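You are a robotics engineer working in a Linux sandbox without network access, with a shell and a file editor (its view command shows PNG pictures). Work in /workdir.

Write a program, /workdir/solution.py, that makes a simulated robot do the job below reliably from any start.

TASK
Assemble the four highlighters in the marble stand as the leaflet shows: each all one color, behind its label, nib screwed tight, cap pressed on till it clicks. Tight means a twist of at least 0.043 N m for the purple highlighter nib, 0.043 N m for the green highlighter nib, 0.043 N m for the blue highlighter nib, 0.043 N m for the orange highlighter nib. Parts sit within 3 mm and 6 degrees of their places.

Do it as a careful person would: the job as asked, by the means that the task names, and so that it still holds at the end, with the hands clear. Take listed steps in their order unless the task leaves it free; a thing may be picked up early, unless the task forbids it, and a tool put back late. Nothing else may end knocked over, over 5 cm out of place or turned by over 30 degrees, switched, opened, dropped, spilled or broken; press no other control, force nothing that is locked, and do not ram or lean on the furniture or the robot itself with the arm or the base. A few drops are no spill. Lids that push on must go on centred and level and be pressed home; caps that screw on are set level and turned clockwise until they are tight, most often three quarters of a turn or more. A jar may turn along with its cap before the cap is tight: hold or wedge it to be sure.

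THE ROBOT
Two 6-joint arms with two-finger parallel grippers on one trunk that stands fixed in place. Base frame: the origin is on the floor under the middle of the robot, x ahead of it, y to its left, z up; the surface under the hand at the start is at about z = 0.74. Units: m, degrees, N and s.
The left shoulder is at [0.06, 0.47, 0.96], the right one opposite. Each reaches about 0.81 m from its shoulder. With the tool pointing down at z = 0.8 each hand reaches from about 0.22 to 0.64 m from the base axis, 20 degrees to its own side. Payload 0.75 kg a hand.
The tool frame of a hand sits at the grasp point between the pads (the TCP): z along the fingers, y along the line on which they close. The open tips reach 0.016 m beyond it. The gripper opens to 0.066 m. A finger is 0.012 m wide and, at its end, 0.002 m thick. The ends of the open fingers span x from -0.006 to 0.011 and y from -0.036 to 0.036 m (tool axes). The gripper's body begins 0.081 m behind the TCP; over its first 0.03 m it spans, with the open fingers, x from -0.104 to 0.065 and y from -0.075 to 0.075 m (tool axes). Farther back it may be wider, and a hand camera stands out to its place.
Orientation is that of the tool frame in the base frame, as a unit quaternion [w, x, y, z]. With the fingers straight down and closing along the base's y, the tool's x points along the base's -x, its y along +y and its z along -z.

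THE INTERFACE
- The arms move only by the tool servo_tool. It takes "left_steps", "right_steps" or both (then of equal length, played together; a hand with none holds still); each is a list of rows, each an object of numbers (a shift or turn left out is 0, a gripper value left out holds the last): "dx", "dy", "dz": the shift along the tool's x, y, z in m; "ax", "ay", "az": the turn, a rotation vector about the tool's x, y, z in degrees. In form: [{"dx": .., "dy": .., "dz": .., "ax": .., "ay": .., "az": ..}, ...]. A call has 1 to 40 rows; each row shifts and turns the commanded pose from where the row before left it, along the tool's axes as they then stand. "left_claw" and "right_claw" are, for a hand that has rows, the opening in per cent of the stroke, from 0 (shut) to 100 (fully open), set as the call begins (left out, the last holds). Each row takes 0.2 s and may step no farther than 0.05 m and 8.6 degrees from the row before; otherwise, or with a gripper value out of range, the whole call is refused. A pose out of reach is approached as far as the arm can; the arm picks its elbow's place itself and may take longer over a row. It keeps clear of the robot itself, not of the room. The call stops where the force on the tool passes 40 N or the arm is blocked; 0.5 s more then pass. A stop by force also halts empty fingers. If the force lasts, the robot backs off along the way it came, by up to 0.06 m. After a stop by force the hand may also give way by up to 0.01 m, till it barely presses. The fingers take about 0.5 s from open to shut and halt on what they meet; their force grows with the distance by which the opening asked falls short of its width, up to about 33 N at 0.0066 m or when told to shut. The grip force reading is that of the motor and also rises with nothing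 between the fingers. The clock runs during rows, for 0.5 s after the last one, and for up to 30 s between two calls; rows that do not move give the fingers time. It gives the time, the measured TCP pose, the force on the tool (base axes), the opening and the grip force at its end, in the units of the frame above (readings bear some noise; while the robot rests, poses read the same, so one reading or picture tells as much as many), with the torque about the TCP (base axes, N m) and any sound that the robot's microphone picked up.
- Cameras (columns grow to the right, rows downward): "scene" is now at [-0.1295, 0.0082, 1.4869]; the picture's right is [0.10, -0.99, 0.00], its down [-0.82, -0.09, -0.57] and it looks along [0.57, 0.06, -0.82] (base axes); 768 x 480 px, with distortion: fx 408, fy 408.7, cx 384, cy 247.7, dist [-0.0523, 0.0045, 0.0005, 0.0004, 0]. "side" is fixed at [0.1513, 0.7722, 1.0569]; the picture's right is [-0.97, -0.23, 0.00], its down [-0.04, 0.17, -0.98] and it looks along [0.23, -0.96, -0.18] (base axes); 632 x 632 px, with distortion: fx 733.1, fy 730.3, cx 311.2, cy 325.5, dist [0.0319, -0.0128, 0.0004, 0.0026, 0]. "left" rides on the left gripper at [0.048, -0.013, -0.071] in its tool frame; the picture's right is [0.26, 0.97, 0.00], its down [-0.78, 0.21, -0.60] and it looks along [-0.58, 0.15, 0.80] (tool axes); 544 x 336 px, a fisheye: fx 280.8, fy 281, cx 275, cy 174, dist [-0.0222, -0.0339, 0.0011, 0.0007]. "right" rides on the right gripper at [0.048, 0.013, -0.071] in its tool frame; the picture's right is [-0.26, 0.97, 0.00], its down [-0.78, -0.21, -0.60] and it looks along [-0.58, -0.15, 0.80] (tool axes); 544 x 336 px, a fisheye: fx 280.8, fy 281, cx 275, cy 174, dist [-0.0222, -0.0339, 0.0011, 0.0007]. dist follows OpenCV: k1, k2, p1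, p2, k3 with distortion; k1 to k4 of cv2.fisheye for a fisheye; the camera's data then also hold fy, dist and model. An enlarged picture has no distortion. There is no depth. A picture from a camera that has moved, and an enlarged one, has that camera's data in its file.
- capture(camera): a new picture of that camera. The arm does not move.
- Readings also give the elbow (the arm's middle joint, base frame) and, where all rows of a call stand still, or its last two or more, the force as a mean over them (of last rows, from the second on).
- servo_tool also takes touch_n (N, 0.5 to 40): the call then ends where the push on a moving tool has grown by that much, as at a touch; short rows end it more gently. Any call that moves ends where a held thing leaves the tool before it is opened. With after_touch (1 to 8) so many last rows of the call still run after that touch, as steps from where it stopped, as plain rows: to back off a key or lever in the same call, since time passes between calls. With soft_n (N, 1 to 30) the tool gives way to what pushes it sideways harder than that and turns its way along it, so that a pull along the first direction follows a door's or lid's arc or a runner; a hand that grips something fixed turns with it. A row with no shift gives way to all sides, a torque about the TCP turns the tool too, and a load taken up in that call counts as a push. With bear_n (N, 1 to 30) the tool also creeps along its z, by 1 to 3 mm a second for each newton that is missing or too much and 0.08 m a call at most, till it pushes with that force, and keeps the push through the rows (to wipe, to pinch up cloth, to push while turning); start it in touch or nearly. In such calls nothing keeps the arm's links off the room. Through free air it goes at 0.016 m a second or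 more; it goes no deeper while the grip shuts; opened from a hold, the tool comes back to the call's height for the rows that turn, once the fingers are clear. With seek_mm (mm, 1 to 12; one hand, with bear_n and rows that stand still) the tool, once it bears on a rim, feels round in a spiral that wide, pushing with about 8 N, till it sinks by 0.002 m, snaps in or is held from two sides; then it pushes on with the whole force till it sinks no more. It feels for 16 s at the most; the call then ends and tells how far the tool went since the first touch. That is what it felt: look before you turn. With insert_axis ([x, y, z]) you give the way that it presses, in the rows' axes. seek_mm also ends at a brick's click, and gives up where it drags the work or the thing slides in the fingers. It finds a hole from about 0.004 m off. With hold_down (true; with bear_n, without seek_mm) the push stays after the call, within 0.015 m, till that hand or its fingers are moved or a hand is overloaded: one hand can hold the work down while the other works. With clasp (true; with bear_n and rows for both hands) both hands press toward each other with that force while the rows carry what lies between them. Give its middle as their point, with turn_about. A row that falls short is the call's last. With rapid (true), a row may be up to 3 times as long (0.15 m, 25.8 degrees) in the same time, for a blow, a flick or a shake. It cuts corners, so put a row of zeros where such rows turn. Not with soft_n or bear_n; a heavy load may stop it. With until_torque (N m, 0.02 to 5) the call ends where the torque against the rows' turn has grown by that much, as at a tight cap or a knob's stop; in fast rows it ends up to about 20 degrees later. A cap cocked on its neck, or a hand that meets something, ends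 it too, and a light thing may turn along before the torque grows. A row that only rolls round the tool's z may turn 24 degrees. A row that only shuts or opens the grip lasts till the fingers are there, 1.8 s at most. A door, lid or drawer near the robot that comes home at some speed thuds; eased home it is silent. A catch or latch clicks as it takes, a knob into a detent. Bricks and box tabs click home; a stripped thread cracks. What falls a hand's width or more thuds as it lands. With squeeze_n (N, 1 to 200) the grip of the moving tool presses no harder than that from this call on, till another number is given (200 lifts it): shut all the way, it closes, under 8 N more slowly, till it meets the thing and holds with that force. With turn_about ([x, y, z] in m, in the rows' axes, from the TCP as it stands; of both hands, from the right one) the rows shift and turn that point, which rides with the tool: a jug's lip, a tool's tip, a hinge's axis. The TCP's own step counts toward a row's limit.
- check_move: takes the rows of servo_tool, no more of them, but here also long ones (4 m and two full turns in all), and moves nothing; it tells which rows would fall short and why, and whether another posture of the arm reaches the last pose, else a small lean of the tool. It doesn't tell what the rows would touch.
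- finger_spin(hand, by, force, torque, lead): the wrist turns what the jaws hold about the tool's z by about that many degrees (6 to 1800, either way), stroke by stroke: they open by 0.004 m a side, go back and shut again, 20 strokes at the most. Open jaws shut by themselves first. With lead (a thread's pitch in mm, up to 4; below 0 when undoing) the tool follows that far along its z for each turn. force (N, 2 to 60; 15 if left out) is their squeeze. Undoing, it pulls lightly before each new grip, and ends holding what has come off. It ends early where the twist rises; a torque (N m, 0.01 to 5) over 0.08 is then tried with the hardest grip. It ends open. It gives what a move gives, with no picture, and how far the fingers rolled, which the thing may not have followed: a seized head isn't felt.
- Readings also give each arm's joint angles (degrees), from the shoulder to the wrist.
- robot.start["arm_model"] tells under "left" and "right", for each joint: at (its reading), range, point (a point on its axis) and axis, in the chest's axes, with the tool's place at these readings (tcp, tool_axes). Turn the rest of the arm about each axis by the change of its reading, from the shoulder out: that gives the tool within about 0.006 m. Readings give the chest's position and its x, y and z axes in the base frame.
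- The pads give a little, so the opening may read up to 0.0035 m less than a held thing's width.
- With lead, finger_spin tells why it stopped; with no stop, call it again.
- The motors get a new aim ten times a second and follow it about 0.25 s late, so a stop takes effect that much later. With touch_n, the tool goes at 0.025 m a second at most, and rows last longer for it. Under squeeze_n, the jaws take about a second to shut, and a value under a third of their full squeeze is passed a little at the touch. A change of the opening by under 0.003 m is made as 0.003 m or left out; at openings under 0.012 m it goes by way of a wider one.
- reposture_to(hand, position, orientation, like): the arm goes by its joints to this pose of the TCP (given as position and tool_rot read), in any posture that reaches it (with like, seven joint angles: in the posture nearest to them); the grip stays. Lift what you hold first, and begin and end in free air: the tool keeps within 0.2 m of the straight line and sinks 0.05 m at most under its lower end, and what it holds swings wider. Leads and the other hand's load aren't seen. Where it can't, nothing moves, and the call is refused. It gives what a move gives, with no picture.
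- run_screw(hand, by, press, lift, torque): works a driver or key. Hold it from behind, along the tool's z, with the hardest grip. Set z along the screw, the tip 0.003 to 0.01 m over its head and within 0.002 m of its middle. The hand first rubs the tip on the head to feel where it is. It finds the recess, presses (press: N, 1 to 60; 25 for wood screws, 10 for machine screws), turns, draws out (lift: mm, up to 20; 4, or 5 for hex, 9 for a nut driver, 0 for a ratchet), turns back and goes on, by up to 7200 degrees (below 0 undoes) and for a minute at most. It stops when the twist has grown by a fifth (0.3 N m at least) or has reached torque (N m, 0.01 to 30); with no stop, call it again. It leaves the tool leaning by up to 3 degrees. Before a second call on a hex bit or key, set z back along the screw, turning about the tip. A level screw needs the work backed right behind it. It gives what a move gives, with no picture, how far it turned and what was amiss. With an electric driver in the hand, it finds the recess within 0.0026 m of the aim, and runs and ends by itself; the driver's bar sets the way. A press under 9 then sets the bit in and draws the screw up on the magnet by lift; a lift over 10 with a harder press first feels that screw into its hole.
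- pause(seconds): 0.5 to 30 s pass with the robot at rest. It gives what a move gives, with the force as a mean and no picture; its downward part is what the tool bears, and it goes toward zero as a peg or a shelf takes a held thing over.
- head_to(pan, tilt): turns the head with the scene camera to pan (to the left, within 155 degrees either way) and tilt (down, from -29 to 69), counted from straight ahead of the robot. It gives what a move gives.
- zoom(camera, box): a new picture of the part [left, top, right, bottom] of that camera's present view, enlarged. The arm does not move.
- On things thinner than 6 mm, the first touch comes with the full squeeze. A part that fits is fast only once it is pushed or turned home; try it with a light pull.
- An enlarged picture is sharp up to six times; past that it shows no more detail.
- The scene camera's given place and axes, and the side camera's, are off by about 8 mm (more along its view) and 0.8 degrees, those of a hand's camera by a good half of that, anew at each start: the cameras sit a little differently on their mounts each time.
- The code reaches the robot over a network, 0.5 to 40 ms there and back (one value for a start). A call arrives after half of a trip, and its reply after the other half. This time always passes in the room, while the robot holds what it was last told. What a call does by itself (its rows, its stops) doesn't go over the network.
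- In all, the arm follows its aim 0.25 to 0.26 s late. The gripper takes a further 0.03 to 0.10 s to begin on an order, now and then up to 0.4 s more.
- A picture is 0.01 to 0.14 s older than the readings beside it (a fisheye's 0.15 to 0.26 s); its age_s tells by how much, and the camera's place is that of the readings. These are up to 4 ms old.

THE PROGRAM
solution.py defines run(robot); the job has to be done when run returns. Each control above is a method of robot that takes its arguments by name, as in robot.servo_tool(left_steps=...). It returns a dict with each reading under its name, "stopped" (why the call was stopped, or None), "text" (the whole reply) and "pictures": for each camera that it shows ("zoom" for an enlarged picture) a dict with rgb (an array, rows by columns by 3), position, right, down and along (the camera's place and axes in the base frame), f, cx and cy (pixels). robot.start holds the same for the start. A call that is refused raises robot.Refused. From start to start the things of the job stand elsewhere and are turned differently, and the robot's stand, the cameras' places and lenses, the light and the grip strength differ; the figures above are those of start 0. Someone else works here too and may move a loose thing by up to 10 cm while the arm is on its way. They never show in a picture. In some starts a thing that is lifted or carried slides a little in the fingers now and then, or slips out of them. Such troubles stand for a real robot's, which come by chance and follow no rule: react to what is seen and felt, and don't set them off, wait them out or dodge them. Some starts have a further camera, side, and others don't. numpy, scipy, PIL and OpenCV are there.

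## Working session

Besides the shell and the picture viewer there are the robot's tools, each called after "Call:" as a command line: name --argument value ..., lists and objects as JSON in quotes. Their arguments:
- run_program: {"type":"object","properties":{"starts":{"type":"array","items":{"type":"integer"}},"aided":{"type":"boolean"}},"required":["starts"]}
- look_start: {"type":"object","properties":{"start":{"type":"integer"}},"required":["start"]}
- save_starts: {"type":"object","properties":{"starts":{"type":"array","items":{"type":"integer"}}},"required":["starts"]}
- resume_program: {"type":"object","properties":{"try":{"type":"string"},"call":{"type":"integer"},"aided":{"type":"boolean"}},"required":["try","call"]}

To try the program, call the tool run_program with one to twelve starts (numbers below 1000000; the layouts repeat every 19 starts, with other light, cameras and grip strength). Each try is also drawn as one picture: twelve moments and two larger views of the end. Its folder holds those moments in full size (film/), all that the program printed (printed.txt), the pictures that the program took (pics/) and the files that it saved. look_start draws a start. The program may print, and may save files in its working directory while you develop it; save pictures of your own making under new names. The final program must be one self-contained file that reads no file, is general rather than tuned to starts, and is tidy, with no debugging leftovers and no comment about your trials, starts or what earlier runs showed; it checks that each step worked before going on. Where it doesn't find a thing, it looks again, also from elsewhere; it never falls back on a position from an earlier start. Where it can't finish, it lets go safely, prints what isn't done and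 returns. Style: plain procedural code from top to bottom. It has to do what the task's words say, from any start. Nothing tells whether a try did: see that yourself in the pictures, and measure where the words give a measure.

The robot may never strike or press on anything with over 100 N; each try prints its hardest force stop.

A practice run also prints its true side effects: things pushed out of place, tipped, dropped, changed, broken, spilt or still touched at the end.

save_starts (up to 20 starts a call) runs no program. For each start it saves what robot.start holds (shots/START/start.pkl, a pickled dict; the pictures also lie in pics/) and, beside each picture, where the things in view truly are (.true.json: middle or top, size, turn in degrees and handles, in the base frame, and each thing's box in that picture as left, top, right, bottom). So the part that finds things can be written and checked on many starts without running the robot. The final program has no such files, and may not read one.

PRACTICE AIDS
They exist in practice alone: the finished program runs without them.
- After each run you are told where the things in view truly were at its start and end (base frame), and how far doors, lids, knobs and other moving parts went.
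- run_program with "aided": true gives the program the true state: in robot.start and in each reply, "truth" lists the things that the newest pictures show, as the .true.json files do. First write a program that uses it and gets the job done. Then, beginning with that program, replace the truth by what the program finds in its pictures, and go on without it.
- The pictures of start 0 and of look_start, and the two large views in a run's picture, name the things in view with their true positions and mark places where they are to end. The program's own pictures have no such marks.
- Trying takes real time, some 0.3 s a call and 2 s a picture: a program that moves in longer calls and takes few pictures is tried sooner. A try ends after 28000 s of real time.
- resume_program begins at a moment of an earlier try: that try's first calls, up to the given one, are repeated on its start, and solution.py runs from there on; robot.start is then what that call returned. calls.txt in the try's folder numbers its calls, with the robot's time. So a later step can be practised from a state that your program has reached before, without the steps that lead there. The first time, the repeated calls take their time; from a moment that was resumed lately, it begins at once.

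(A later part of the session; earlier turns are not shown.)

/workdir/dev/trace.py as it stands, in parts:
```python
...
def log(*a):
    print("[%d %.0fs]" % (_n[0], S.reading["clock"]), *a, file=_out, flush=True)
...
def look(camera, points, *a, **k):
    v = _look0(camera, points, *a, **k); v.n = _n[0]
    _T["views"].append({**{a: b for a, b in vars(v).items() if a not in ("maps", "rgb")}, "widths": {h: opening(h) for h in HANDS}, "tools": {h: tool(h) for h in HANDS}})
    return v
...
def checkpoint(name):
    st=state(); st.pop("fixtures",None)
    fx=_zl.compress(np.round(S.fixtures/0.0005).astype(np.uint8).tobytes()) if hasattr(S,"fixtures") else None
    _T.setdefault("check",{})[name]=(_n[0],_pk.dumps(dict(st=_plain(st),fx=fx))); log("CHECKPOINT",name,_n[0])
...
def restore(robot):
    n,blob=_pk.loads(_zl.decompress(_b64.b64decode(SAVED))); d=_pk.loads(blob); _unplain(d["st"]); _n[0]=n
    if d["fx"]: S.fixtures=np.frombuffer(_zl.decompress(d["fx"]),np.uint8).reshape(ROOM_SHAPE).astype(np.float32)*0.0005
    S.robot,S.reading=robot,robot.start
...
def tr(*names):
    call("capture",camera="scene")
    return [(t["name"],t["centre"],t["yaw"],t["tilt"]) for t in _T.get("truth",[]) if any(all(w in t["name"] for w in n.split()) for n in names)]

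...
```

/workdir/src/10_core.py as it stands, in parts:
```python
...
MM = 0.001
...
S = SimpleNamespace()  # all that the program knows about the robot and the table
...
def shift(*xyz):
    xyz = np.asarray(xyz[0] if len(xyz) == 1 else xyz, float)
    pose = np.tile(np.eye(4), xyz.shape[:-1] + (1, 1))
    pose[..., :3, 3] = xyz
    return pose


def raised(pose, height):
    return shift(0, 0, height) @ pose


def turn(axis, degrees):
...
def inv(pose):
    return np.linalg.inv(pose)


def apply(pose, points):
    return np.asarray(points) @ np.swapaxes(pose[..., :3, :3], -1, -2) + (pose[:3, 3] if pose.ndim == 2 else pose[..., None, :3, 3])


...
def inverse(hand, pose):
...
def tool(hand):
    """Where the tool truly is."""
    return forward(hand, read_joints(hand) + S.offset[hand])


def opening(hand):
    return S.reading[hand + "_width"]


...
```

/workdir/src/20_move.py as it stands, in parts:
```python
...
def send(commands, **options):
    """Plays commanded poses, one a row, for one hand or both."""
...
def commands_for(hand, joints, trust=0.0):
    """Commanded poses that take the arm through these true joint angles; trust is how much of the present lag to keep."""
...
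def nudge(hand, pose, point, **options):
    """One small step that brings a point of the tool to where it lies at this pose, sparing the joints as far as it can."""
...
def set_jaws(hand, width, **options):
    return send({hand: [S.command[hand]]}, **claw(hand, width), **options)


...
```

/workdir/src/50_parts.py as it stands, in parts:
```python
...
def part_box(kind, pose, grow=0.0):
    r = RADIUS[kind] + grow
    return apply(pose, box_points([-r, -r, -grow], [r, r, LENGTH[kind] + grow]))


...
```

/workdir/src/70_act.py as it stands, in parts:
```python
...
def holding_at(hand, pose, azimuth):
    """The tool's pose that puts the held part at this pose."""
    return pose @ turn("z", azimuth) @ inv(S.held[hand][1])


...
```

```bash
cd /workdir; cat src/70_act.py dev/build.sh dev/trace.py dev/fromtruth.py dev/e5.py dev/last.sh dev/off.py dev/shots.py
```

```text
# ---------------------------------------------------------------- taking, carrying and putting down

def load_balls(hand):
    balls = gripper_balls(hand, opening(hand))
    if S.held[hand]:
        part, seat = S.held[hand]
        axis = apply(seat, [[0, 0, z] for z in np.linspace(0.005, LENGTH[part.kind] - 0.005, 5)])
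        balls = np.vstack([balls, np.c_[axis, np.full(5, RADIUS[part.kind])]])
    return balls


def travel(hand, goal, **options):
    """Goes straight up, over everything on the table, and straight down to the goal."""
    balls = load_balls(hand)
    tops = [part_box(part.kind, part.pose)[:, 2].max() for part in S.parts.values() if part.pose is not None]
    floor = max(tops + [TABLE_Z + 0.09]) + 0.022

    def above_all(pose):
        points = apply(pose, balls[:, :3])
        lift = max(floor - (points[:, 2] - balls[:, 3]).min(), 0)
        while lift < 0.25 and (distance_in(S.fixtures, points + lift * UP) - balls[:, 3]).min() < 12 * MM:
            lift += 0.01
        return raised(pose, lift)

    start = tool(hand)
    across = np.array([above_all(pose) for pose in forward(hand, joint_line(hand, above_all(start), above_all(goal)))])
    down = straight_line(hand, above_all(goal), goal, 0.022)
    joints = np.vstack([straight_line(hand, start, above_all(start), 0.025), inverse(hand, across), down])
    poses = commands_for(hand, np.clip(joints, JOINT_LOW - 2 + S.offset[hand], JOINT_HIGH + 2 + S.offset[hand]))
    send({hand: poses + poses[-1:] * 2}, **options)


def others_than(*parts):
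    return [part for part in S.parts.values() if part.pose is not None and part not in parts]


def level_frame(pose):
    return turn("z", heading(pose[:3, 2]))


def check_part(hand, part):
    """Measures a resting part from close by."""
    view = look(hand, part_box(part.kind, part.pose, 6 * MM))
    spread = (4, 4, 0.7, 1, 1, 10) if is_upright(part.pose) else (4, 4, 0.7, 0.1, 1, 10)
    pose, share = fit_part([view], part, part.pose, level_frame(part.pose), spread, others_than(part))
    log("check", part.kind, part.colour, round(share, 2), ((pose - part.pose)[:3, 3] / MM).round(1), angle_between(pose[:3, 2], part.pose[:3, 2]).round(1))
    if share < 0.5:
        raise Trouble(f"the {part.colour} {part.kind} is not where it was")
    part.pose = pose


def check_held(hand, also=()):
    """Measures how the held part sits in the fingers."""
    part, seat = S.held[hand]
    view = look(hand, np.vstack([part_box(part.kind, tool(hand) @ seat, 4 * MM), *also]))
    pose, share = fit_part([view], part, view.tool @ seat, shift(-view.tool[:3, 3]) @ view.tool, (3, 1, 3, 0.7, 6, 0.7), others_than(part), held=True)
    log("held", part.kind, round(share, 2), (apply(inv(view.tool) @ pose, [0, 0, GRIP_HEIGHT[part.kind]]) / MM).round(1),
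        np.degrees(untwist(inv(view.tool) @ pose @ inv(seat))[3:]).round(1), "width", opening(hand))
    if share < 0.4:
        raise Trouble(f"the {part.colour} {part.kind} does not sit in the fingers as it should")
    S.held[hand] = part, inv(view.tool) @ pose
    return view


def take(part, leg):
    hand = leg.hand
    hold = lambda: part.pose @ grip(part.kind, leg.take, leg.tilt)
    over = part_box(part.kind, part.pose)[:, 2].max() - apply(hold(), PAD)[2] + 0.024
    travel(hand, raised(hold(), over), **claw(hand, gap_for(part.kind)))
    check_part(hand, part)
    log("  take miss", (sink_to(hand, hold(), PAD, 1.2 * MM) / MM).round(1))
    set_jaws(hand, 0, squeeze_n=200)
    seat = inv(hold()) @ part.pose @ turn("z", leg.take)
    log("  gripped", opening(hand), S.reading[hand + "_grasp_force"], (apply(inv(hold()) @ tool(hand), PAD) / MM - PAD / MM).round(1))
    if abs(opening(hand) - 2 * RADIUS[part.kind] + 1.5 * MM) > 3 * MM:
        raise Trouble(f"the fingers missed the {part.colour} {part.kind}")
    S.held[hand], part.pose = (part, seat), None
    glide(hand, raised(tool(hand), 0.035), 0.012)


def holding_at(hand, pose, azimuth):
    """The tool's pose that puts the held part at this pose."""
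    return pose @ turn("z", azimuth) @ inv(S.held[hand][1])


def let_go(hand, pose):
    part, _ = S.held[hand]
    set_jaws(hand, gap_for(part.kind))
    S.held[hand], part.pose = None, pose


def feel_in(hand, entry, point, depth):
    """Lowers the held part into its place, feeling round for it where it stops on the rim; gives how deep it got."""
    sink_to(hand, raised(entry, 1.5 * MM), point, 0.7 * MM)
    tries = 0
    for _ in range(45):
        sunk = missing(hand, entry, point)[2]
        if sunk > depth:
            break
        aside = apply(turn("z", 137.5 * tries), [0.62 * MM * np.sqrt(max(tries - 1, 0)), 0, 0])
        nudge(hand, shift(aside) @ raised(entry, -max(sunk, 0) - 3 * MM), point)
        log("  feel", tries, (missing(hand, entry, point) / MM).round(1), S.reading[hand + "_contact_force"])
        tries += missing(hand, entry, point)[2] < sunk + 0.7 * MM
        if tries > 14:
            break
    return missing(hand, entry, point)[2]
#!/bin/bash
# usage: build.sh experiment.py [run checkpoint]
cd /workdir; cat src/[1-8]*.py dev/trace.py dev/fromtruth.py "$1" > solution.py
if [ -n "$2" ]; then python3 - "$2" "$3" >> solution.py <<'P'
import sys,pickle,zlib,base64
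c=pickle.load(open('/workdir/runs/%s/trace.pkl'%sys.argv[1],'rb'))['check'][sys.argv[2]]
print('SAVED=%r'%base64.b64encode(zlib.compress(pickle.dumps(c)))); print('resume at call',c[0],file=sys.stderr)
P
fi
python3 -m py_compile solution.py


# ---- development tracing
import pickle as _pk, time as _time, atexit as _ae
np.set_printoptions(precision=4, suppress=True, linewidth=220)
_out = open("log.txt", "w"); _T = dict(calls=[], views=[], keep={}); _t0 = _time.time(); _n = [0]
def log(*a):
    print("[%d %.0fs]" % (_n[0], S.reading["clock"]), *a, file=_out, flush=True)
_call0, _look0 = call, look
def call(name, **k):
    _n[0] += 1
    r = _call0(name, **k)
    if "left_position" in r:
        extra = [l for l in r["text"].split("\n") if l.split(":")[0] not in r and "allow a turn" not in l]
        if extra or r["stopped"]: log("TEXT", name, r["stopped"], extra)
        _T["calls"].append((_n[0], name, k, {a: b for a, b in r.items() if a not in ("pictures", "text", "truth")}, dict(S.command), 0))
    if "truth" in r: _T["truth"] = r["truth"]
    return r
def look(camera, points, *a, **k):
    v = _look0(camera, points, *a, **k); v.n = _n[0]
    _T["views"].append({**{a: b for a, b in vars(v).items() if a not in ("maps", "rgb")}, "widths": {h: opening(h) for h in HANDS}, "tools": {h: tool(h) for h in HANDS}})
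    return v
def state():
    return {a: b for a, b in vars(S).items() if a not in ("robot", "reading", "lens")} | {"lens": {n: {**l, "rgb": np.zeros(l["rgb"].shape[:2] + (0,))} for n, l in S.lens.items()}}
def dump():
    _T["state"] = state()
    _pk.dump(_T, open("trace.pkl", "wb")); log("real time", round(_time.time() - _t0))
def run(robot):
    try: main(robot)
    finally: dump()
import copy as _cp, zlib as _zl, base64 as _b64
def checkpoint(name):
    st=state(); st.pop("fixtures",None)
    fx=_zl.compress(np.round(S.fixtures/0.0005).astype(np.uint8).tobytes()) if hasattr(S,"fixtures") else None
    _T.setdefault("check",{})[name]=(_n[0],_pk.dumps(dict(st=_plain(st),fx=fx))); log("CHECKPOINT",name,_n[0])
def _plain(st):
    st=dict(st); P=st.get("parts",{})
    st["held"]={h:(v and ((v[0].kind,v[0].colour),v[1])) for h,v in st["held"].items()}
    st["parts"]={k:dict(vars(p)) for k,p in P.items()}
    return st
def _unplain(st):
    for k,v in st.items(): setattr(S,k,v)
    S.parts={k:Part(**d) for k,d in st["parts"].items()}
    S.held={h:(v and (S.parts[v[0]],v[1])) for h,v in st["held"].items()}
def restore(robot):
    n,blob=_pk.loads(_zl.decompress(_b64.b64decode(SAVED))); d=_pk.loads(blob); _unplain(d["st"]); _n[0]=n
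    if d["fx"]: S.fixtures=np.frombuffer(_zl.decompress(d["fx"]),np.uint8).reshape(ROOM_SHAPE).astype(np.float32)*0.0005
    S.robot,S.reading=robot,robot.start
def dump():
    st=state(); st.pop("fixtures",None); _T["state"]=_plain(st)
    _pk.dump(_T, open("trace.pkl", "wb")); log("real time", round(_time.time() - _t0))
def tr(*names):
    call("capture",camera="scene")
    return [(t["name"],t["centre"],t["yaw"],t["tilt"]) for t in _T.get("truth",[]) if any(all(w in t["name"] for w in n.split()) for n in names)]

_fit0=fit_part
def fit_part(views,part,pose,frame,spread,others=(),held=False):
    r=_fit0(views,part,pose,frame,spread,others,held)
    _T.setdefault("fits",[]).append(dict(n=[v.n for v in views],kind=part.kind,colour=part.colour,start=pose,frame=frame,spread=spread,held=held,pose=r[0],share=r[1],others=[dict(kind=o.kind,colour=o.colour,pose=o.pose) for o in others]))
    return r
class Part(SimpleNamespace):
    __eq__=object.__eq__; __hash__=object.__hash__
def world_from_truth(T,stand=True):
    S.parts={}
    for t in T:
        w=t['name'].split(); c=np.array(t['centre'])
        if w[-1]=='stand':
            if stand: S.stand=shift(c[0],c[1],.776)@turn('z',t['yaw'])
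            continue
        if w[-1] not in KINDS: continue
        k=w[-1]; P=shift(c)@turn('z',t['yaw'])@turn('y',t['tilt'])@shift(0,0,-LENGTH[k]/2)
        S.parts[k,w[0]]=Part(kind=k,colour=w[0],pose=P,failed=0)
    room=np.full(ROOM_SHAPE,ROOMY,np.float32)
    carve(room,S.stand@shift(0,0,-.018),STAND_SIZE/2)
    cs=np.array([p.pose[:3,3] for p in S.parts.values() if p.kind=='cartridge'])
    if len(cs)==4:
        d=np.linalg.svd(cs-cs.mean(0))[2][0]; carve(room,shift(*cs.mean(0)[:2],TABLE_Z+RACK_SIZE[2]/2)@turn('z',heading(d)),RACK_SIZE/2)
    carve(room,shift(.07,0,.79),np.array([.10,.6,.045]))
    S.fixtures=room
    S.bare=np.array([[x,y,TABLE_Z] for x in np.arange(.30,.58,.01) for y in np.arange(-.2,.28,.01)])
SOCKET_DEPTH=.028
def goal_of(kind,colour):
    k=['purple','green','blue','orange'].index(colour)
    return S.stand@shift(SLOT_X[k],SOCKET_Y,-SOCKET_DEPTH+{'barrel':0,'cartridge':.026,'nib':.078,'cap':.078}[kind])
def park(h): travel(h,park_pose(h))
def main(robot):
    restore(robot); c='orange'
    b=S.parts['barrel',c]; ct=S.parts['cartridge',c]; ct.pose=b.pose@shift(0,0,.026); S.parts['cartridge','purple'].pose=None
    p=S.parts['nib',c]; g=S.stand@shift(apply(inv(S.stand)@b.pose,[0,0,.078]))
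    L=plan(p,g,[b,ct]); log(vars(L)|dict(pose=0)); h=L.hand
    take(p,L)
    travel(h,holding_at(h,raised(g,.032),L.put))
    v=check_held(h,[part_box('barrel',b.pose@shift(0,0,-.0),.002)[1::2]-[0,0,.025]])
    P,s=fit_part([v],b,b.pose,np.eye(4),(2,2,.5,1,1,2),others_than(b)); log('barrel',s,(P-b.pose)[:3,3]); b.pose=P
    g=S.stand@shift(apply(inv(S.stand)@b.pose,[0,0,.078])); foot=S.held[h][1][:3,3]
    at=lambda az,z=0: holding_at(h,raised(g,z),az)
    log(sink_to(h,at(L.put,.023),foot))
    log('sunk',feel_in(h,at(L.put,.008),foot,.006))
    look(h,part_box('nib',g,.012)); log(tr(c+' nib',c+' barrel',c+' cart'))
    m=merits(free_room([p,b,ct]),h,'nib',[g],14)[0]
    for t in range(19,28): log(TILTS[t],''.join('#' if x>.5 else '+' if x>.1 else '.' for x in m[t]))
    checkpoint('set'); log(L.put)
#!/bin/bash
d=$(ls -dt /workdir/runs/*/ | head -1); echo $d; cut -c1-${1:-220} $d/log.txt | sed 's/np.float64//g'
# offline helpers: load the sources and a run's trace
import sys,glob,pickle,json,os
for _f in sorted(glob.glob('/workdir/src/[1-8]*.py')): exec(compile(open(_f).read(),_f,'exec'))
sys.path.insert(0,'/workdir/dev')
np.set_printoptions(precision=4, suppress=True, linewidth=220)
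if 'Part' not in globals():
    class Part(SimpleNamespace):
        __eq__=object.__eq__; __hash__=object.__hash__
def log(*a): print(*a)
def load(run):
    global TR,RUN,VIEWS
    RUN='/workdir/runs/'+run; TR=pickle.load(open(RUN+'/trace.pkl','rb'))
    for k,v in TR['state'].items(): setattr(S,k,v)
    if 'parts' in TR['state']: S.parts={k:Part(**d) for k,d in S.parts.items()}
    VIEWS={v['n']:v for v in TR['views']}
    global FILES
    fs=sorted(glob.glob(RUN+'/pics/*_zoom.png'),key=lambda f:int(os.path.basename(f).split('_')[0]));FILES=dict(zip(list(VIEWS)[::-1],fs[::-1]))
    if len(fs)!=len(VIEWS): print('pictures',len(fs),'views',len(VIEWS))
def getview(n):
    v=SimpleNamespace(**VIEWS[n],maps={})
    v.rgb=cv2.imread(FILES[n])[...,::-1].astype(np.float32); v.pose=true_camera(v)
    if v.camera in HANDS: v.tool=v.pose@inv(S.seat[v.camera]@S.mount[v.camera]); v.opening=v.widths[v.camera]
    return v
def bgr(v): return np.ascontiguousarray(v.rgb[...,::-1]).astype(np.uint8)
def sheet(ims,cols,h=400,name='a'):
    ims=[cv2.resize(i,(int(i.shape[1]*h/i.shape[0]),h),interpolation=cv2.INTER_AREA if i.shape[0]>h else cv2.INTER_CUBIC) for i in ims]
    rows=[np.hstack(ims[i:i+cols]) for i in range(0,len(ims),cols)];w=max(r.shape[1] for r in rows)
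    cv2.imwrite('/workdir/view/%s.png'%name,np.vstack([np.pad(r,((0,0),(0,w-r.shape[1]),(0,0))) for r in rows]))

def overlay(v,part,pose,others=(),held=False,k=1):
    im=cv2.resize(bgr(v),None,fx=k,fy=k,interpolation=cv2.INTER_CUBIC)
    for c in cv2.findContours(finger_mask(v,held),cv2.RETR_LIST,cv2.CHAIN_APPROX_NONE)[0]: cv2.polylines(im,[c*k],True,(255,255,0),1)
    for paint,pts,nr in outline(v,part,pose,others):
        for p in project(v,apply(pose,pts)) if len(pts) else []: cv2.circle(im,tuple(np.round(((p+.5)*k-.5)*8).astype(int)),8,(0,0,255) if paint!='orange' else (255,255,255),-1,cv2.LINE_AA,3)
    return im

def showfits(ns,cols=4,h=450):
    ims=[]
    for n in ns:
        v=getview(n); im=None
        for f in TR.get('fits',[]):
            if n in f['n'] and f['kind'] in SHAPES:
                o=overlay(v,Part(kind=f['kind'],colour=f['colour']),f['pose'],[Part(**d) for d in f['others']],f['held']); b=bgr(v)
                if im is None: im=o
                else: m=(o!=b).any(2); im[m]=o[m]
        im=bgr(v) if im is None else im; cv2.putText(im,str(n),(4,20),0,.7,(0,255,255),2); ims.append(im)
    sheet(ims,cols,h)
def shotview(i,cam='scene'):
    st=pickle.load(open('/workdir/shots/%d/start.pkl'%i,'rb')); p=st['pictures'][cam]
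    K=np.array([[p['f'],0,p['cx']],[0,p.get('fy',p['f']),p['cy']],[0,0,1]]); rgb=np.asarray(p['rgb'])
    K2=K.copy();K2[1,1]=K2[0,0]
    rgb=cv2.undistort(rgb,K,np.array(p['dist']),None,K2)
    v=SimpleNamespace(camera=cam,given=camera_pose(p),pose=camera_pose(p),f=p['f'],centre=np.array([p['cx'],p['cy']]),rgb=rgb.astype(np.float32),maps={})
    return v,st
def truth(i):
    T={}
    for f in glob.glob('/workdir/shots/%d/pics/*.true.json'%i):
        for t in json.load(open(f))['things']: T[t['name']]=t
    return T
```

```bash
cd /workdir; cat > dev/e6.py <<'E'
def mom(h):
    t=tool(h); m=np.array(S.reading[h+'_moment']); return 'Mz %.3f Mtool %.3f'%(m[2],m@t[:3,2]), S.reading[h+'_contact_force']
def main(robot):
    restore(robot); c='orange'; h='right'
    b=S.parts['barrel',c]; p,seat=S.held[h]
    g=S.stand@shift(apply(inv(S.stand)@b.pose,[0,0,.078])); foot=seat[:3,3]
    at=lambda az,z=0: holding_at(h,raised(g,z),az) if S.held[h] else raised(g,z)@turn('z',az)@inv(seat)
    def where(): return ((apply(tool(h),foot)-g[:3,3])/MM).round(1)
    log(where(),mom(h),tr(c+' nib',c+' barrel'))
    def arc(a0,a1,z,**k):
        n=int(abs(a1-a0)/6)+1
        js=inverse(h,np.array([at(a,z) for a in np.linspace(a0,a1,n+1)[1:]]))
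        send({h:commands_for(h,js)},**k)
    az=142.5
    for stroke,sq in enumerate([8,8,8,8,8,8,8]):
        set_jaws(h,0,squeeze_n=sq); log('shut',opening(h),S.reading[h+'_grasp_force'],where())
        z=min(where()[2]*MM,.006)-.0015
        while az>70:
            arc(az,az-24,z); az-=24
            log(az,where(),mom(h),opening(h))
        log('TRUTH',tr(c+' nib',c+' barrel',' stand'))
        set_jaws(h,.030); z=where()[2]*MM
        look(h,part_box('nib',g,.012))
        arc(az,214,z); az=214
        log('back',where(),mom(h),tr(c+' nib'))
        nudge(h,at(az,z),foot); log('nudged',where())
E
dev/build.sh dev/e6.py 015_start0 set
```

```text
resume at call 178
```

Call:
resume_program --try "015_start0" --call 178 --aided true

```text
start 0: the program ran to its end; ended at 363 s after 90 calls; force stops 0; side effects: none; picture: runs/016_start0/film.png
truly, at the start (base frame, m): marble desk stand middle [0.507, -0.034, 0.758], turned -101.0 degrees; purple highlighter barrel middle [0.335, -0.151, 0.783], turned 5.0 degrees; purple ink cartridge middle [0.384, 0.018, 0.782], turned -90.0 degrees; green highlighter barrel middle [0.506, 0.211, 0.783], turned -115.0 degrees; green ink cartridge middle [0.384, -0.066, 0.782], turned -90.0 degrees; blue highlighter barrel middle [0.524, 0.107, 0.783], turned 180.0 degrees; blue ink cartridge middle [0.385, 0.06, 0.782], turned -90.0 degrees; orange highlighter barrel middle [0.346, 0.162, 0.783], turned -140.0 degrees; orange ink cartridge middle [0.384, -0.024, 0.782], turned -90.0 degrees; purple highlighter nib middle [0.457, -0.187, 0.761], turned -85.0 degrees; purple barrel cap middle [0.581, -0.304, 0.764], turned -99.0 degrees; green highlighter nib middle [0.407, -0.22, 0.749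], turned -67.0 degrees; green barrel cap middle [0.302, -0.271, 0.764], turned -105.0 degrees; blue highlighter nib middle [0.397, -0.135, 0.761], turned -108.0 degrees; blue barrel cap middle [0.404, -0.304, 0.764], turned -53.0 degrees; orange highlighter nib middle [0.461, -0.257, 0.761], turned -91.0 degrees
truly, at the end (base frame, m): marble desk stand middle [0.508, -0.034, 0.758], turned -101.0 degrees; purple highlighter barrel middle [0.535, 0.04, 0.791], turned 79.0 degrees; purple ink cartridge middle [0.572, 0.016, 0.745], turned 1.0 degrees; green highlighter barrel middle [0.506, 0.211, 0.783], turned -115.0 degrees; green ink cartridge middle [0.385, -0.066, 0.782], turned -90.0 degrees; blue highlighter barrel middle [0.524, 0.107, 0.783], turned 180.0 degrees; blue ink cartridge middle [0.384, 0.06, 0.782], turned -90.0 degrees; orange highlighter barrel middle [0.507, -0.114, 0.791], turned -101.0 degrees; orange ink cartridge middle [0.507, -0.113, 0.811], turned -116.0 degrees; purple highlighter nib middle [0.457, -0.187, 0.761], turned -85.0 degrees; purple barrel cap middle [0.581, -0.304, 0.764], turned -99.0 degrees; green highlighter nib middle [0.407, -0.22, 0.749], turned -67.0 degrees; green barrel cap middle [0.302, -0.271, 0.764], turned -105.0 degrees; blue highlighter nib middle [0.397, -0.135, 0.761], turned -108.0 degrees; blue barrel cap middle [0.404, -0.304, 0.764], turned -53.0 degrees; orange highlighter nib middle [0.507, -0.113, 0.848], turned 12.0 degrees
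```

```bash
cd /workdir; dev/last.sh 260
```

```text
/workdir/runs/016_start0/
[179 238s] [0.9 1.4 5.7] ('Mz -0.030 Mtool 0.029', [-3.0, -3.1, 6.7]) [('orange highlighter barrel', [0.507, -0.113, 0.791], -101.0, 1), ('orange highlighter nib', [0.508, -0.112, 0.853], -123.0, 1), ('orange barrel cap', [0.522, -0.263, 0.764], -101.0, 0)]
[180 240s] shut 0.0174 8.3 [0.9 1.5 5.7]
[181 241s] 118.5 [1.2 0.1 5.9] ('Mz 0.060 Mtool -0.020', [-8.2, -8.5, 2.0]) 0.0174
[182 243s] 94.5 [0.6 0.4 5.8] ('Mz 0.060 Mtool 0.004', [-7.9, -8.3, 0.2]) 0.0174
[183 244s] 70.5 [1.2 0.6 5.5] ('Mz 0.070 Mtool -0.010', [-8.8, -9.0, 2.0]) 0.0174
[184 246s] 46.5 [1.5 0.3 5.2] ('Mz 0.150 Mtool -0.080', [-10.8, -12.0, 1.3]) 0.0174
[185 246s] TRUTH [('marble desk stand', [0.508, -0.034, 0.758], -101.0, 0), ('orange highlighter barrel', [0.507, -0.113, 0.791], -103.0, 0), ('orange highlighter nib', [0.506, -0.113, 0.852], 141.0, 0), ('orange barrel cap', [0.522, -0.263, 0.764], -101.0, 0)
[189 253s] back [ 0.3 -0.5  3.7] ('Mz -0.070 Mtool 0.027', [-13.4, -7.7, -0.2]) [('orange highlighter nib', [0.507, -0.113, 0.852], 141.0, 0)]
[190 254s] nudged [ 0.  -0.4  4.6]
[191 255s] shut 0.0179 8.6 [-0.1 -0.2  5.3]
[192 257s] 190 [0.1 0.2 4.9] ('Mz 0.060 Mtool -0.033', [9.1, 5.6, 2.1]) 0.0179
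[193 259s] 166 [0.4 0.4 4.9] ('Mz 0.030 Mtool -0.005', [6.7, 4.4, 1.1]) 0.0179
[194 260s] 142 [0.3 0.2 4.7] ('Mz 0.030 Mtool -0.006', [8.5, 7.0, 0.1]) 0.0179
[195 262s] 118 [0.3 0.2 4.6] ('Mz 0.040 Mtool 0.016', [-7.8, -6.8, 1.1]) 0.0179
[196 263s] 94 [0.3 0.2 4.7] ('Mz 0.080 Mtool -0.016', [-9.0, -7.6, 0.2]) 0.0179
[197 265s] 70 [1.  0.5 4.2] ('Mz -0.030 Mtool 0.001', [-0.1, -0.7, 5.2]) 0.0179
[198 265s] TRUTH [('marble desk stand', [0.508, -0.034, 0.758], -101.0, 0), ('orange highlighter barrel', [0.506, -0.113, 0.791], -102.0, 1), ('orange highlighter nib', [0.506, -0.113, 0.852], -3.0, 1), ('orange barrel cap', [0.522, -0.263, 0.764], -101.0, 0)]
[202 271s] back [-0.3 -0.5  2.1] ('Mz -0.030 Mtool -0.013', [-12.9, -7.8, -0.3]) [('orange highlighter nib', [0.507, -0.113, 0.852], -3.0, 0)]
[203 272s] nudged [-0.7 -1.2  2.1]
[204 274s] shut 0.0179 8.4 [ 0.7 -1.4  3.1]
[205 275s] 190 [ 0.1 -0.3  2.2] ('Mz 0.070 Mtool -0.019', [11.4, 8.5, 0.1]) 0.0179
[206 277s] 166 [ 0.3 -0.4  2.2] ('Mz 0.050 Mtool -0.007', [11.1, 6.2, 1.3]) 0.0179
[207 278s] 142 [0.7 0.  2.2] ('Mz -0.010 Mtool 0.023', [10.6, 7.6, 0.0]) 0.0179
[208 280s] 118 [ 0.2 -0.   2.2] ('Mz 0.030 Mtool 0.009', [-8.7, -8.6, 0.9]) 0.0179
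[209 281s] 94 [0.1 0.7 2. ] ('Mz 0.070 Mtool 0.004', [-8.7, -7.7, 0.7]) 0.0179
[210 283s] 70 [0.1 0.4 1.8] ('Mz 0.120 Mtool -0.047', [-9.3, -9.6, -0.3]) 0.0179
[211 283s] TRUTH [('marble desk stand', [0.508, -0.034, 0.758], -101.0, 0), ('orange highlighter barrel', [0.506, -0.113, 0.791], -103.0, 1), ('orange highlighter nib', [0.506, -0.113, 0.851], -145.0, 1), ('orange barrel cap', [0.522, -0.263, 0.764], -101.0, 0
[215 289s] back [-0.4 -0.2 -1.9] ('Mz -0.050 Mtool 0.005', [-13.0, -7.5, 0.0]) [('orange highlighter nib', [0.507, -0.113, 0.851], -145.0, 0)]
[216 290s] nudged [ 0.4 -0.5  0.4]
[217 292s] shut 0.0174 7.1 [ 1.6 -1.6  1.1]
[218 293s] 190 [ 0.9 -0.7  0.7] ('Mz 0.110 Mtool -0.048', [11.9, 7.4, 0.8]) 0.0176
[219 295s] 166 [ 0.5 -0.3  0.5] ('Mz 0.040 Mtool 0.013', [10.1, 7.1, 0.3]) 0.0174
[220 296s] 142 [ 0.  -0.2  0.3] ('Mz 0.010 Mtool 0.008', [8.4, 5.8, 0.5]) 0.0174
[221 298s] 118 [-0.   0.2  0.2] ('Mz 0.060 Mtool -0.009', [-9.9, -6.4, 0.8]) 0.0174
[222 300s] 94 [0.2 0.4 0.3] ('Mz 0.040 Mtool 0.014', [-8.5, -8.4, 1.1]) 0.0174
[223 301s] 70 [0.8 1.  0.1] ('Mz 0.090 Mtool -0.031', [-10.6, -9.0, 1.1]) 0.0174
[224 301s] TRUTH [('marble desk stand', [0.508, -0.034, 0.758], -101.0, 0), ('orange highlighter barrel', [0.507, -0.113, 0.791], -103.0, 0), ('orange highlighter nib', [0.507, -0.113, 0.85], 73.0, 0), ('orange barrel cap', [0.522, -0.263, 0.764], -101.0, 0)]
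[228 308s] back [-0.8 -0.6 -3.1] ('Mz -0.050 Mtool -0.001', [-13.0, -8.0, -0.4]) [('orange highlighter nib', [0.507, -0.113, 0.85], 73.0, 0)]
[229 308s] nudged [2.6 0.1 2.6]
[230 310s] shut 0.0179 8.2 [ 2.9 -0.1  3.2]
[231 312s] 190 [ 1.1 -0.3  2.1] ('Mz 0.070 Mtool -0.003', [10.9, 6.6, 1.8]) 0.0176
[232 313s] 166 [ 0.7 -0.2  2.1] ('Mz 0.060 Mtool -0.026', [9.6, 6.8, 0.5]) 0.0176
[233 315s] 142 [0.9 0.1 2.1] ('Mz 0.010 Mtool 0.012', [10.1, 6.7, 1.0]) 0.0176
[234 316s] 118 [-0.2 -0.   1.9] ('Mz 0.030 Mtool 0.019', [-7.8, -7.0, 2.2]) 0.0176
[235 318s] 94 [-0.6  0.   2. ] ('Mz 0.080 Mtool -0.003', [-8.0, -7.9, -0.4]) 0.0176
[236 319s] 70 [0.4 0.4 1.7] ('Mz 0.090 Mtool -0.014', [-9.9, -8.5, 1.2]) 0.0176
[237 319s] TRUTH [('marble desk stand', [0.508, -0.034, 0.758], -101.0, 0), ('orange highlighter barrel', [0.507, -0.113, 0.791], -103.0, 0), ('orange highlighter nib', [0.506, -0.114, 0.849], -69.0, 0), ('orange barrel cap', [0.522, -0.263, 0.764], -101.0, 0)
[241 326s] back [-0.3 -1.3 -1.9] ('Mz -0.040 Mtool -0.007', [-12.2, -7.1, -0.2]) [('orange highlighter nib', [0.507, -0.113, 0.849], -69.0, 0)]
[242 326s] nudged [2.6 1.  3.8]
[243 328s] shut 0.0182 7.8 [2.7 1.5 4.3]
[244 329s] 190 [ 0.9 -0.6  3.4] ('Mz 0.080 Mtool -0.018', [12.3, 8.5, 1.8]) 0.0179
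[245 331s] 166 [ 0.7 -0.   3.5] ('Mz 0.010 Mtool 0.037', [11.0, 7.9, 0.7]) 0.0179
[246 333s] 142 [0.5 0.3 3.4] ('Mz 0.000 Mtool 0.013', [8.8, 6.3, -0.2]) 0.0179
[247 334s] 118 [0.6 0.1 3.3] ('Mz 0.050 Mtool -0.011', [-9.2, -8.6, 0.5]) 0.0179
[248 336s] 94 [0.5 0.2 3. ] ('Mz 0.060 Mtool -0.001', [-8.8, -8.5, 0.8]) 0.0179
[249 337s] 70 [0.4 0.2 3.1] ('Mz 0.070 Mtool 0.020', [-9.6, -9.5, 0.3]) 0.0179
[250 337s] TRUTH [('marble desk stand', [0.508, -0.034, 0.758], -101.0, 0), ('orange highlighter barrel', [0.506, -0.113, 0.791], -102.0, 1), ('orange highlighter nib', [0.505, -0.113, 0.849], 150.0, 1), ('orange barrel cap', [0.522, -0.263, 0.764], -101.0, 0)
[254 344s] back [-0.  -1.5 -0.6] ('Mz -0.060 Mtool 0.005', [-13.3, -8.4, 0.9]) [('orange highlighter nib', [0.507, -0.113, 0.848], 150.0, 0)]
[255 345s] nudged [0.7 1.9 3.8]
[256 346s] shut 0.0179 8.0 [0.7 2.  4.3]
[257 348s] 190 [0.5 1.1 3.5] ('Mz -0.010 Mtool -0.007', [5.6, 3.9, -0.3]) 0.0176
[258 349s] 166 [0.7 0.7 3.5] ('Mz 0.020 Mtool 0.020', [10.7, 7.5, 0.9]) 0.0176
[259 351s] 142 [ 0.6 -0.   3.5] ('Mz 0.020 Mtool 0.006', [11.4, 8.0, 0.5]) 0.0174
[260 352s] 118 [0.3 0.3 3.4] ('Mz 0.070 Mtool -0.019', [-8.5, -8.5, 2.1]) 0.0174
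[261 354s] 94 [0.5 0.4 3.1] ('Mz 0.100 Mtool -0.025', [-9.4, -8.0, 1.1]) 0.0174
[262 355s] 70 [ 1.  -0.2  3.2] ('Mz 0.060 Mtool 0.022', [-8.9, -9.0, 0.6]) 0.0174
[263 355s] TRUTH [('marble desk stand', [0.508, -0.034, 0.758], -101.0, 0), ('orange highlighter barrel', [0.506, -0.113, 0.791], -101.0, 2), ('orange highlighter nib', [0.504, -0.112, 0.848], 12.0, 2), ('orange barrel cap', [0.522, -0.263, 0.764], -101.0, 0)]
[267 362s] back [ 0.1 -0.6 -1.9] ('Mz -0.080 Mtool 0.036', [-13.2, -7.9, -0.7]) [('orange highlighter nib', [0.507, -0.113, 0.848], 12.0, 0)]
[268 363s] nudged [-1.1 -1.4 -0.5]
[268 363s] real time 150
```

```bash
cd /workdir; python3 - <<'E'
s=open('dev/e6.py').read()
s=s.replace("enumerate([8,8,8,8,8,8,8])","enumerate([8,8,8,8,8,8,8,4,4,8,8,12,16,24,200,200])")
s=s.replace("""        while az>70:
            arc(az,az-24,z); az-=24
            log(az,where(),mom(h),opening(h))
""","""        while az>70:
            d=24 if stroke>6 else az-(46.5 if stroke==0 else 70)
            arc(az,az-d,z); az-=d
            if stroke>6: log(az,where(),mom(h),opening(h))
""").replace("        look(h,part_box('nib',g,.012))\n","        if stroke>6: look(h,part_box('nib',g,.012))\n").replace("log('nudged',where())","checkpoint('s%d'%stroke)")
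s=s.replace("log('TRUTH',tr(c+' nib',c+' barrel',' stand'))","log('TRUTH',sq,tr(c+' nib',c+' highlighter barrel',' stand'))")
open('dev/e6.py','w').write(s)
E
dev/build.sh dev/e6.py 015_start0 set
```

```text
resume at call 178
```

Call:
resume_program --try "015_start0" --call 178 --aided true

```text
start 0: the program crashed; ended at 317 s after 39 calls; force stops 0; side effects: hl barrel orange is still touched; picture: runs/017_start0/film.png
truly, at the start (base frame, m): marble desk stand middle [0.507, -0.034, 0.758], turned -101.0 degrees; purple highlighter barrel middle [0.335, -0.151, 0.783], turned 5.0 degrees; purple ink cartridge middle [0.384, 0.018, 0.782], turned -90.0 degrees; green highlighter barrel middle [0.506, 0.211, 0.783], turned -115.0 degrees; green ink cartridge middle [0.384, -0.066, 0.782], turned -90.0 degrees; blue highlighter barrel middle [0.524, 0.107, 0.783], turned 180.0 degrees; blue ink cartridge middle [0.385, 0.06, 0.782], turned -90.0 degrees; orange highlighter barrel middle [0.346, 0.162, 0.783], turned -140.0 degrees; orange ink cartridge middle [0.384, -0.024, 0.782], turned -90.0 degrees; purple highlighter nib middle [0.457, -0.187, 0.761], turned -85.0 degrees; purple barrel cap middle [0.581, -0.304, 0.764], turned -99.0 degrees; green highlighter nib middle [0.407, -0.22, 0.749], turned -67.0 degrees; green barrel cap middle [0.302, -0.271, 0.764], turned -105.0 degrees; blue highlighter nib middle [0.397, -0.135, 0.761], turned -108.0 degrees; blue barrel cap middle [0.404, -0.304, 0.764], turned -53.0 degrees; orange highlighter nib middle [0.461, -0.257, 0.761], turned -91.0 degrees
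truly, at the end (base frame, m): marble desk stand middle [0.508, -0.034, 0.758], turned -101.0 degrees; purple highlighter barrel middle [0.535, 0.04, 0.791], turned 79.0 degrees; green highlighter barrel middle [0.506, 0.211, 0.783], turned -115.0 degrees; green ink cartridge middle [0.385, -0.066, 0.782], turned -90.0 degrees; blue highlighter barrel middle [0.524, 0.107, 0.783], turned 180.0 degrees; blue ink cartridge middle [0.384, 0.06, 0.782], turned -90.0 degrees; orange highlighter barrel middle [0.508, -0.114, 0.791], turned -101.0 degrees; purple highlighter nib middle [0.457, -0.187, 0.761], turned -85.0 degrees; purple barrel cap middle [0.581, -0.304, 0.764], turned -99.0 degrees; green highlighter nib middle [0.407, -0.22, 0.749], turned -67.0 degrees; green barrel cap middle [0.302, -0.271, 0.764], turned -105.0 degrees; blue highlighter nib middle [0.397, -0.135, 0.761], turned -108.0 degrees; blue barrel cap middle [0.404, -0.304, 0.764], turned -53.0 degrees; orange highlighter nib middle [0.509, -0.114, 0.849], turned -69.0 degrees; orange barrel cap middle [0.522, -0.263, 0.764], turned -101.0 degrees; cartridge holder middle [0.384, -0.003, 0.753], turned -90.0 degrees
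Traceback (most recent call last):
  File "solution.py", line 967, in run
    try: main(robot)
         ~~~~^^^^^^^
  File "solution.py", line 1042, in main
    arc(az,az-d,z); az-=d
    ~~~^^^^^^^^^^^
  File "solution.py", line 1035, in arc
    send({h:commands_for(h,js)},**k)
    ~~~~^^^^^^^^^^^^^^^^^^^^^^^^^^^^
  File "solution.py", line 197, in send
    raise Trouble(reply["stopped"] or "a pose was out of reach")
<run_path>.Trouble: stopped in row 23 (right hand): the held thing left the tool; the commanded pose is now the measured one
```

```bash
cd /workdir; dev/last.sh 260 | grep -v -e back -e CHECK | sed -e 's/highlighter //g' -e 's/marble desk //' | tail -n 88
```

```text
/workdir/runs/017_start0/
[179 238s] [0.9 1.4 5.7] ('Mz -0.030 Mtool 0.029', [-3.0, -3.1, 6.7]) [('orange barrel', [0.507, -0.113, 0.791], -101.0, 1), ('orange nib', [0.508, -0.112, 0.853], -123.0, 1), ('orange barrel cap', [0.522, -0.263, 0.764], -101.0, 0)]
[180 240s] shut 0.0174 8.3 [0.9 1.5 5.7]
[182 244s] TRUTH 8 [('stand', [0.508, -0.034, 0.758], -101.0, 0), ('orange barrel', [0.506, -0.113, 0.791], -103.0, 1), ('orange nib', [0.506, -0.113, 0.852], 141.0, 0)]
[187 253s] shut 0.0179 8.4 [-0.   0.7  3.4]
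[189 258s] TRUTH 8 [('stand', [0.508, -0.034, 0.758], -101.0, 0), ('orange barrel', [0.506, -0.113, 0.791], -102.0, 1), ('orange nib', [0.505, -0.113, 0.852], -2.0, 1)]
[194 267s] shut 0.0179 8.2 [0.1 0.3 1.2]
[196 273s] TRUTH 8 [('stand', [0.508, -0.034, 0.758], -101.0, 0), ('orange barrel', [0.506, -0.113, 0.791], -102.0, 1), ('orange nib', [0.505, -0.113, 0.851], -144.0, 1)]
[201 282s] shut 0.0176 7.6 [ 1.7 -0.2 -0.3]
[203 287s] TRUTH 8 [('stand', [0.508, -0.034, 0.758], -101.0, 0), ('orange barrel', [0.507, -0.113, 0.791], -103.0, 1), ('orange nib', [0.506, -0.114, 0.85], 74.0, 1)]
[208 296s] shut 0.0176 8.4 [-0.2  0.  -3.1]
[210 302s] TRUTH 8 [('stand', [0.508, -0.034, 0.758], -101.0, 0), ('orange barrel', [0.506, -0.113, 0.791], -102.0, 1), ('orange nib', [0.505, -0.114, 0.849], -70.0, 1)]
[215 310s] shut 0.0269 8.7 [ 1.  -0.7 -7.5]
[216 316s] TEXT servo_tool stopped in row 23 (right hand): the held thing left the tool; the commanded pose is now the measured one []
[217 317s] real time 81
```

```bash
cd /workdir; python3 - <<'E'
s=open('dev/e6.py').read()
s=s.replace("z=min(where()[2]*MM,.006)-.0015","z=where()[2]*MM-.001").replace("z=where()[2]*MM\n","z=.005\n")
open('dev/e6.py','w').write(s)
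E
dev/build.sh dev/e6.py 015_start0 set
```

```text
resume at call 178
```

Call:
resume_program --try "015_start0" --call 178 --aided true

```text
start 0: the program ran to its end; ended at 501 s after 167 calls; force stops 0; side effects: none; picture: runs/018_start0/film.png
truly, at the start (base frame, m): marble desk stand middle [0.507, -0.034, 0.758], turned -101.0 degrees; purple highlighter barrel middle [0.335, -0.151, 0.783], turned 5.0 degrees; purple ink cartridge middle [0.384, 0.018, 0.782], turned -90.0 degrees; green highlighter barrel middle [0.506, 0.211, 0.783], turned -115.0 degrees; green ink cartridge middle [0.384, -0.066, 0.782], turned -90.0 degrees; blue highlighter barrel middle [0.524, 0.107, 0.783], turned 180.0 degrees; blue ink cartridge middle [0.385, 0.06, 0.782], turned -90.0 degrees; orange highlighter barrel middle [0.346, 0.162, 0.783], turned -140.0 degrees; orange ink cartridge middle [0.384, -0.024, 0.782], turned -90.0 degrees; purple highlighter nib middle [0.457, -0.187, 0.761], turned -85.0 degrees; purple barrel cap middle [0.581, -0.304, 0.764], turned -99.0 degrees; green highlighter nib middle [0.407, -0.22, 0.749], turned -67.0 degrees; green barrel cap middle [0.302, -0.271, 0.764], turned -105.0 degrees; blue highlighter nib middle [0.397, -0.135, 0.761], turned -108.0 degrees; blue barrel cap middle [0.404, -0.304, 0.764], turned -53.0 degrees; orange highlighter nib middle [0.461, -0.257, 0.761], turned -91.0 degrees
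truly, at the end (base frame, m): marble desk stand middle [0.507, -0.034, 0.758], turned -101.0 degrees; purple highlighter barrel middle [0.535, 0.04, 0.791], turned 79.0 degrees; purple ink cartridge middle [0.572, 0.016, 0.745], turned 1.0 degrees; green highlighter barrel middle [0.506, 0.211, 0.783], turned -115.0 degrees; green ink cartridge middle [0.385, -0.066, 0.782], turned -90.0 degrees; blue highlighter barrel middle [0.524, 0.107, 0.783], turned 180.0 degrees; blue ink cartridge middle [0.384, 0.06, 0.782], turned -90.0 degrees; orange highlighter barrel middle [0.506, -0.113, 0.791], turned -101.0 degrees; purple highlighter nib middle [0.457, -0.187, 0.761], turned -85.0 degrees; purple barrel cap middle [0.581, -0.304, 0.764], turned -99.0 degrees; green highlighter nib middle [0.407, -0.22, 0.749], turned -67.0 degrees; green barrel cap middle [0.302, -0.271, 0.764], turned -105.0 degrees; blue highlighter nib middle [0.397, -0.135, 0.761], turned -108.0 degrees; blue barrel cap middle [0.404, -0.304, 0.764], turned -53.0 degrees; orange highlighter nib middle [0.506, -0.113, 0.847], turned -123.0 degrees; orange barrel cap middle [0.522, -0.263, 0.764], turned -101.0 degrees
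```

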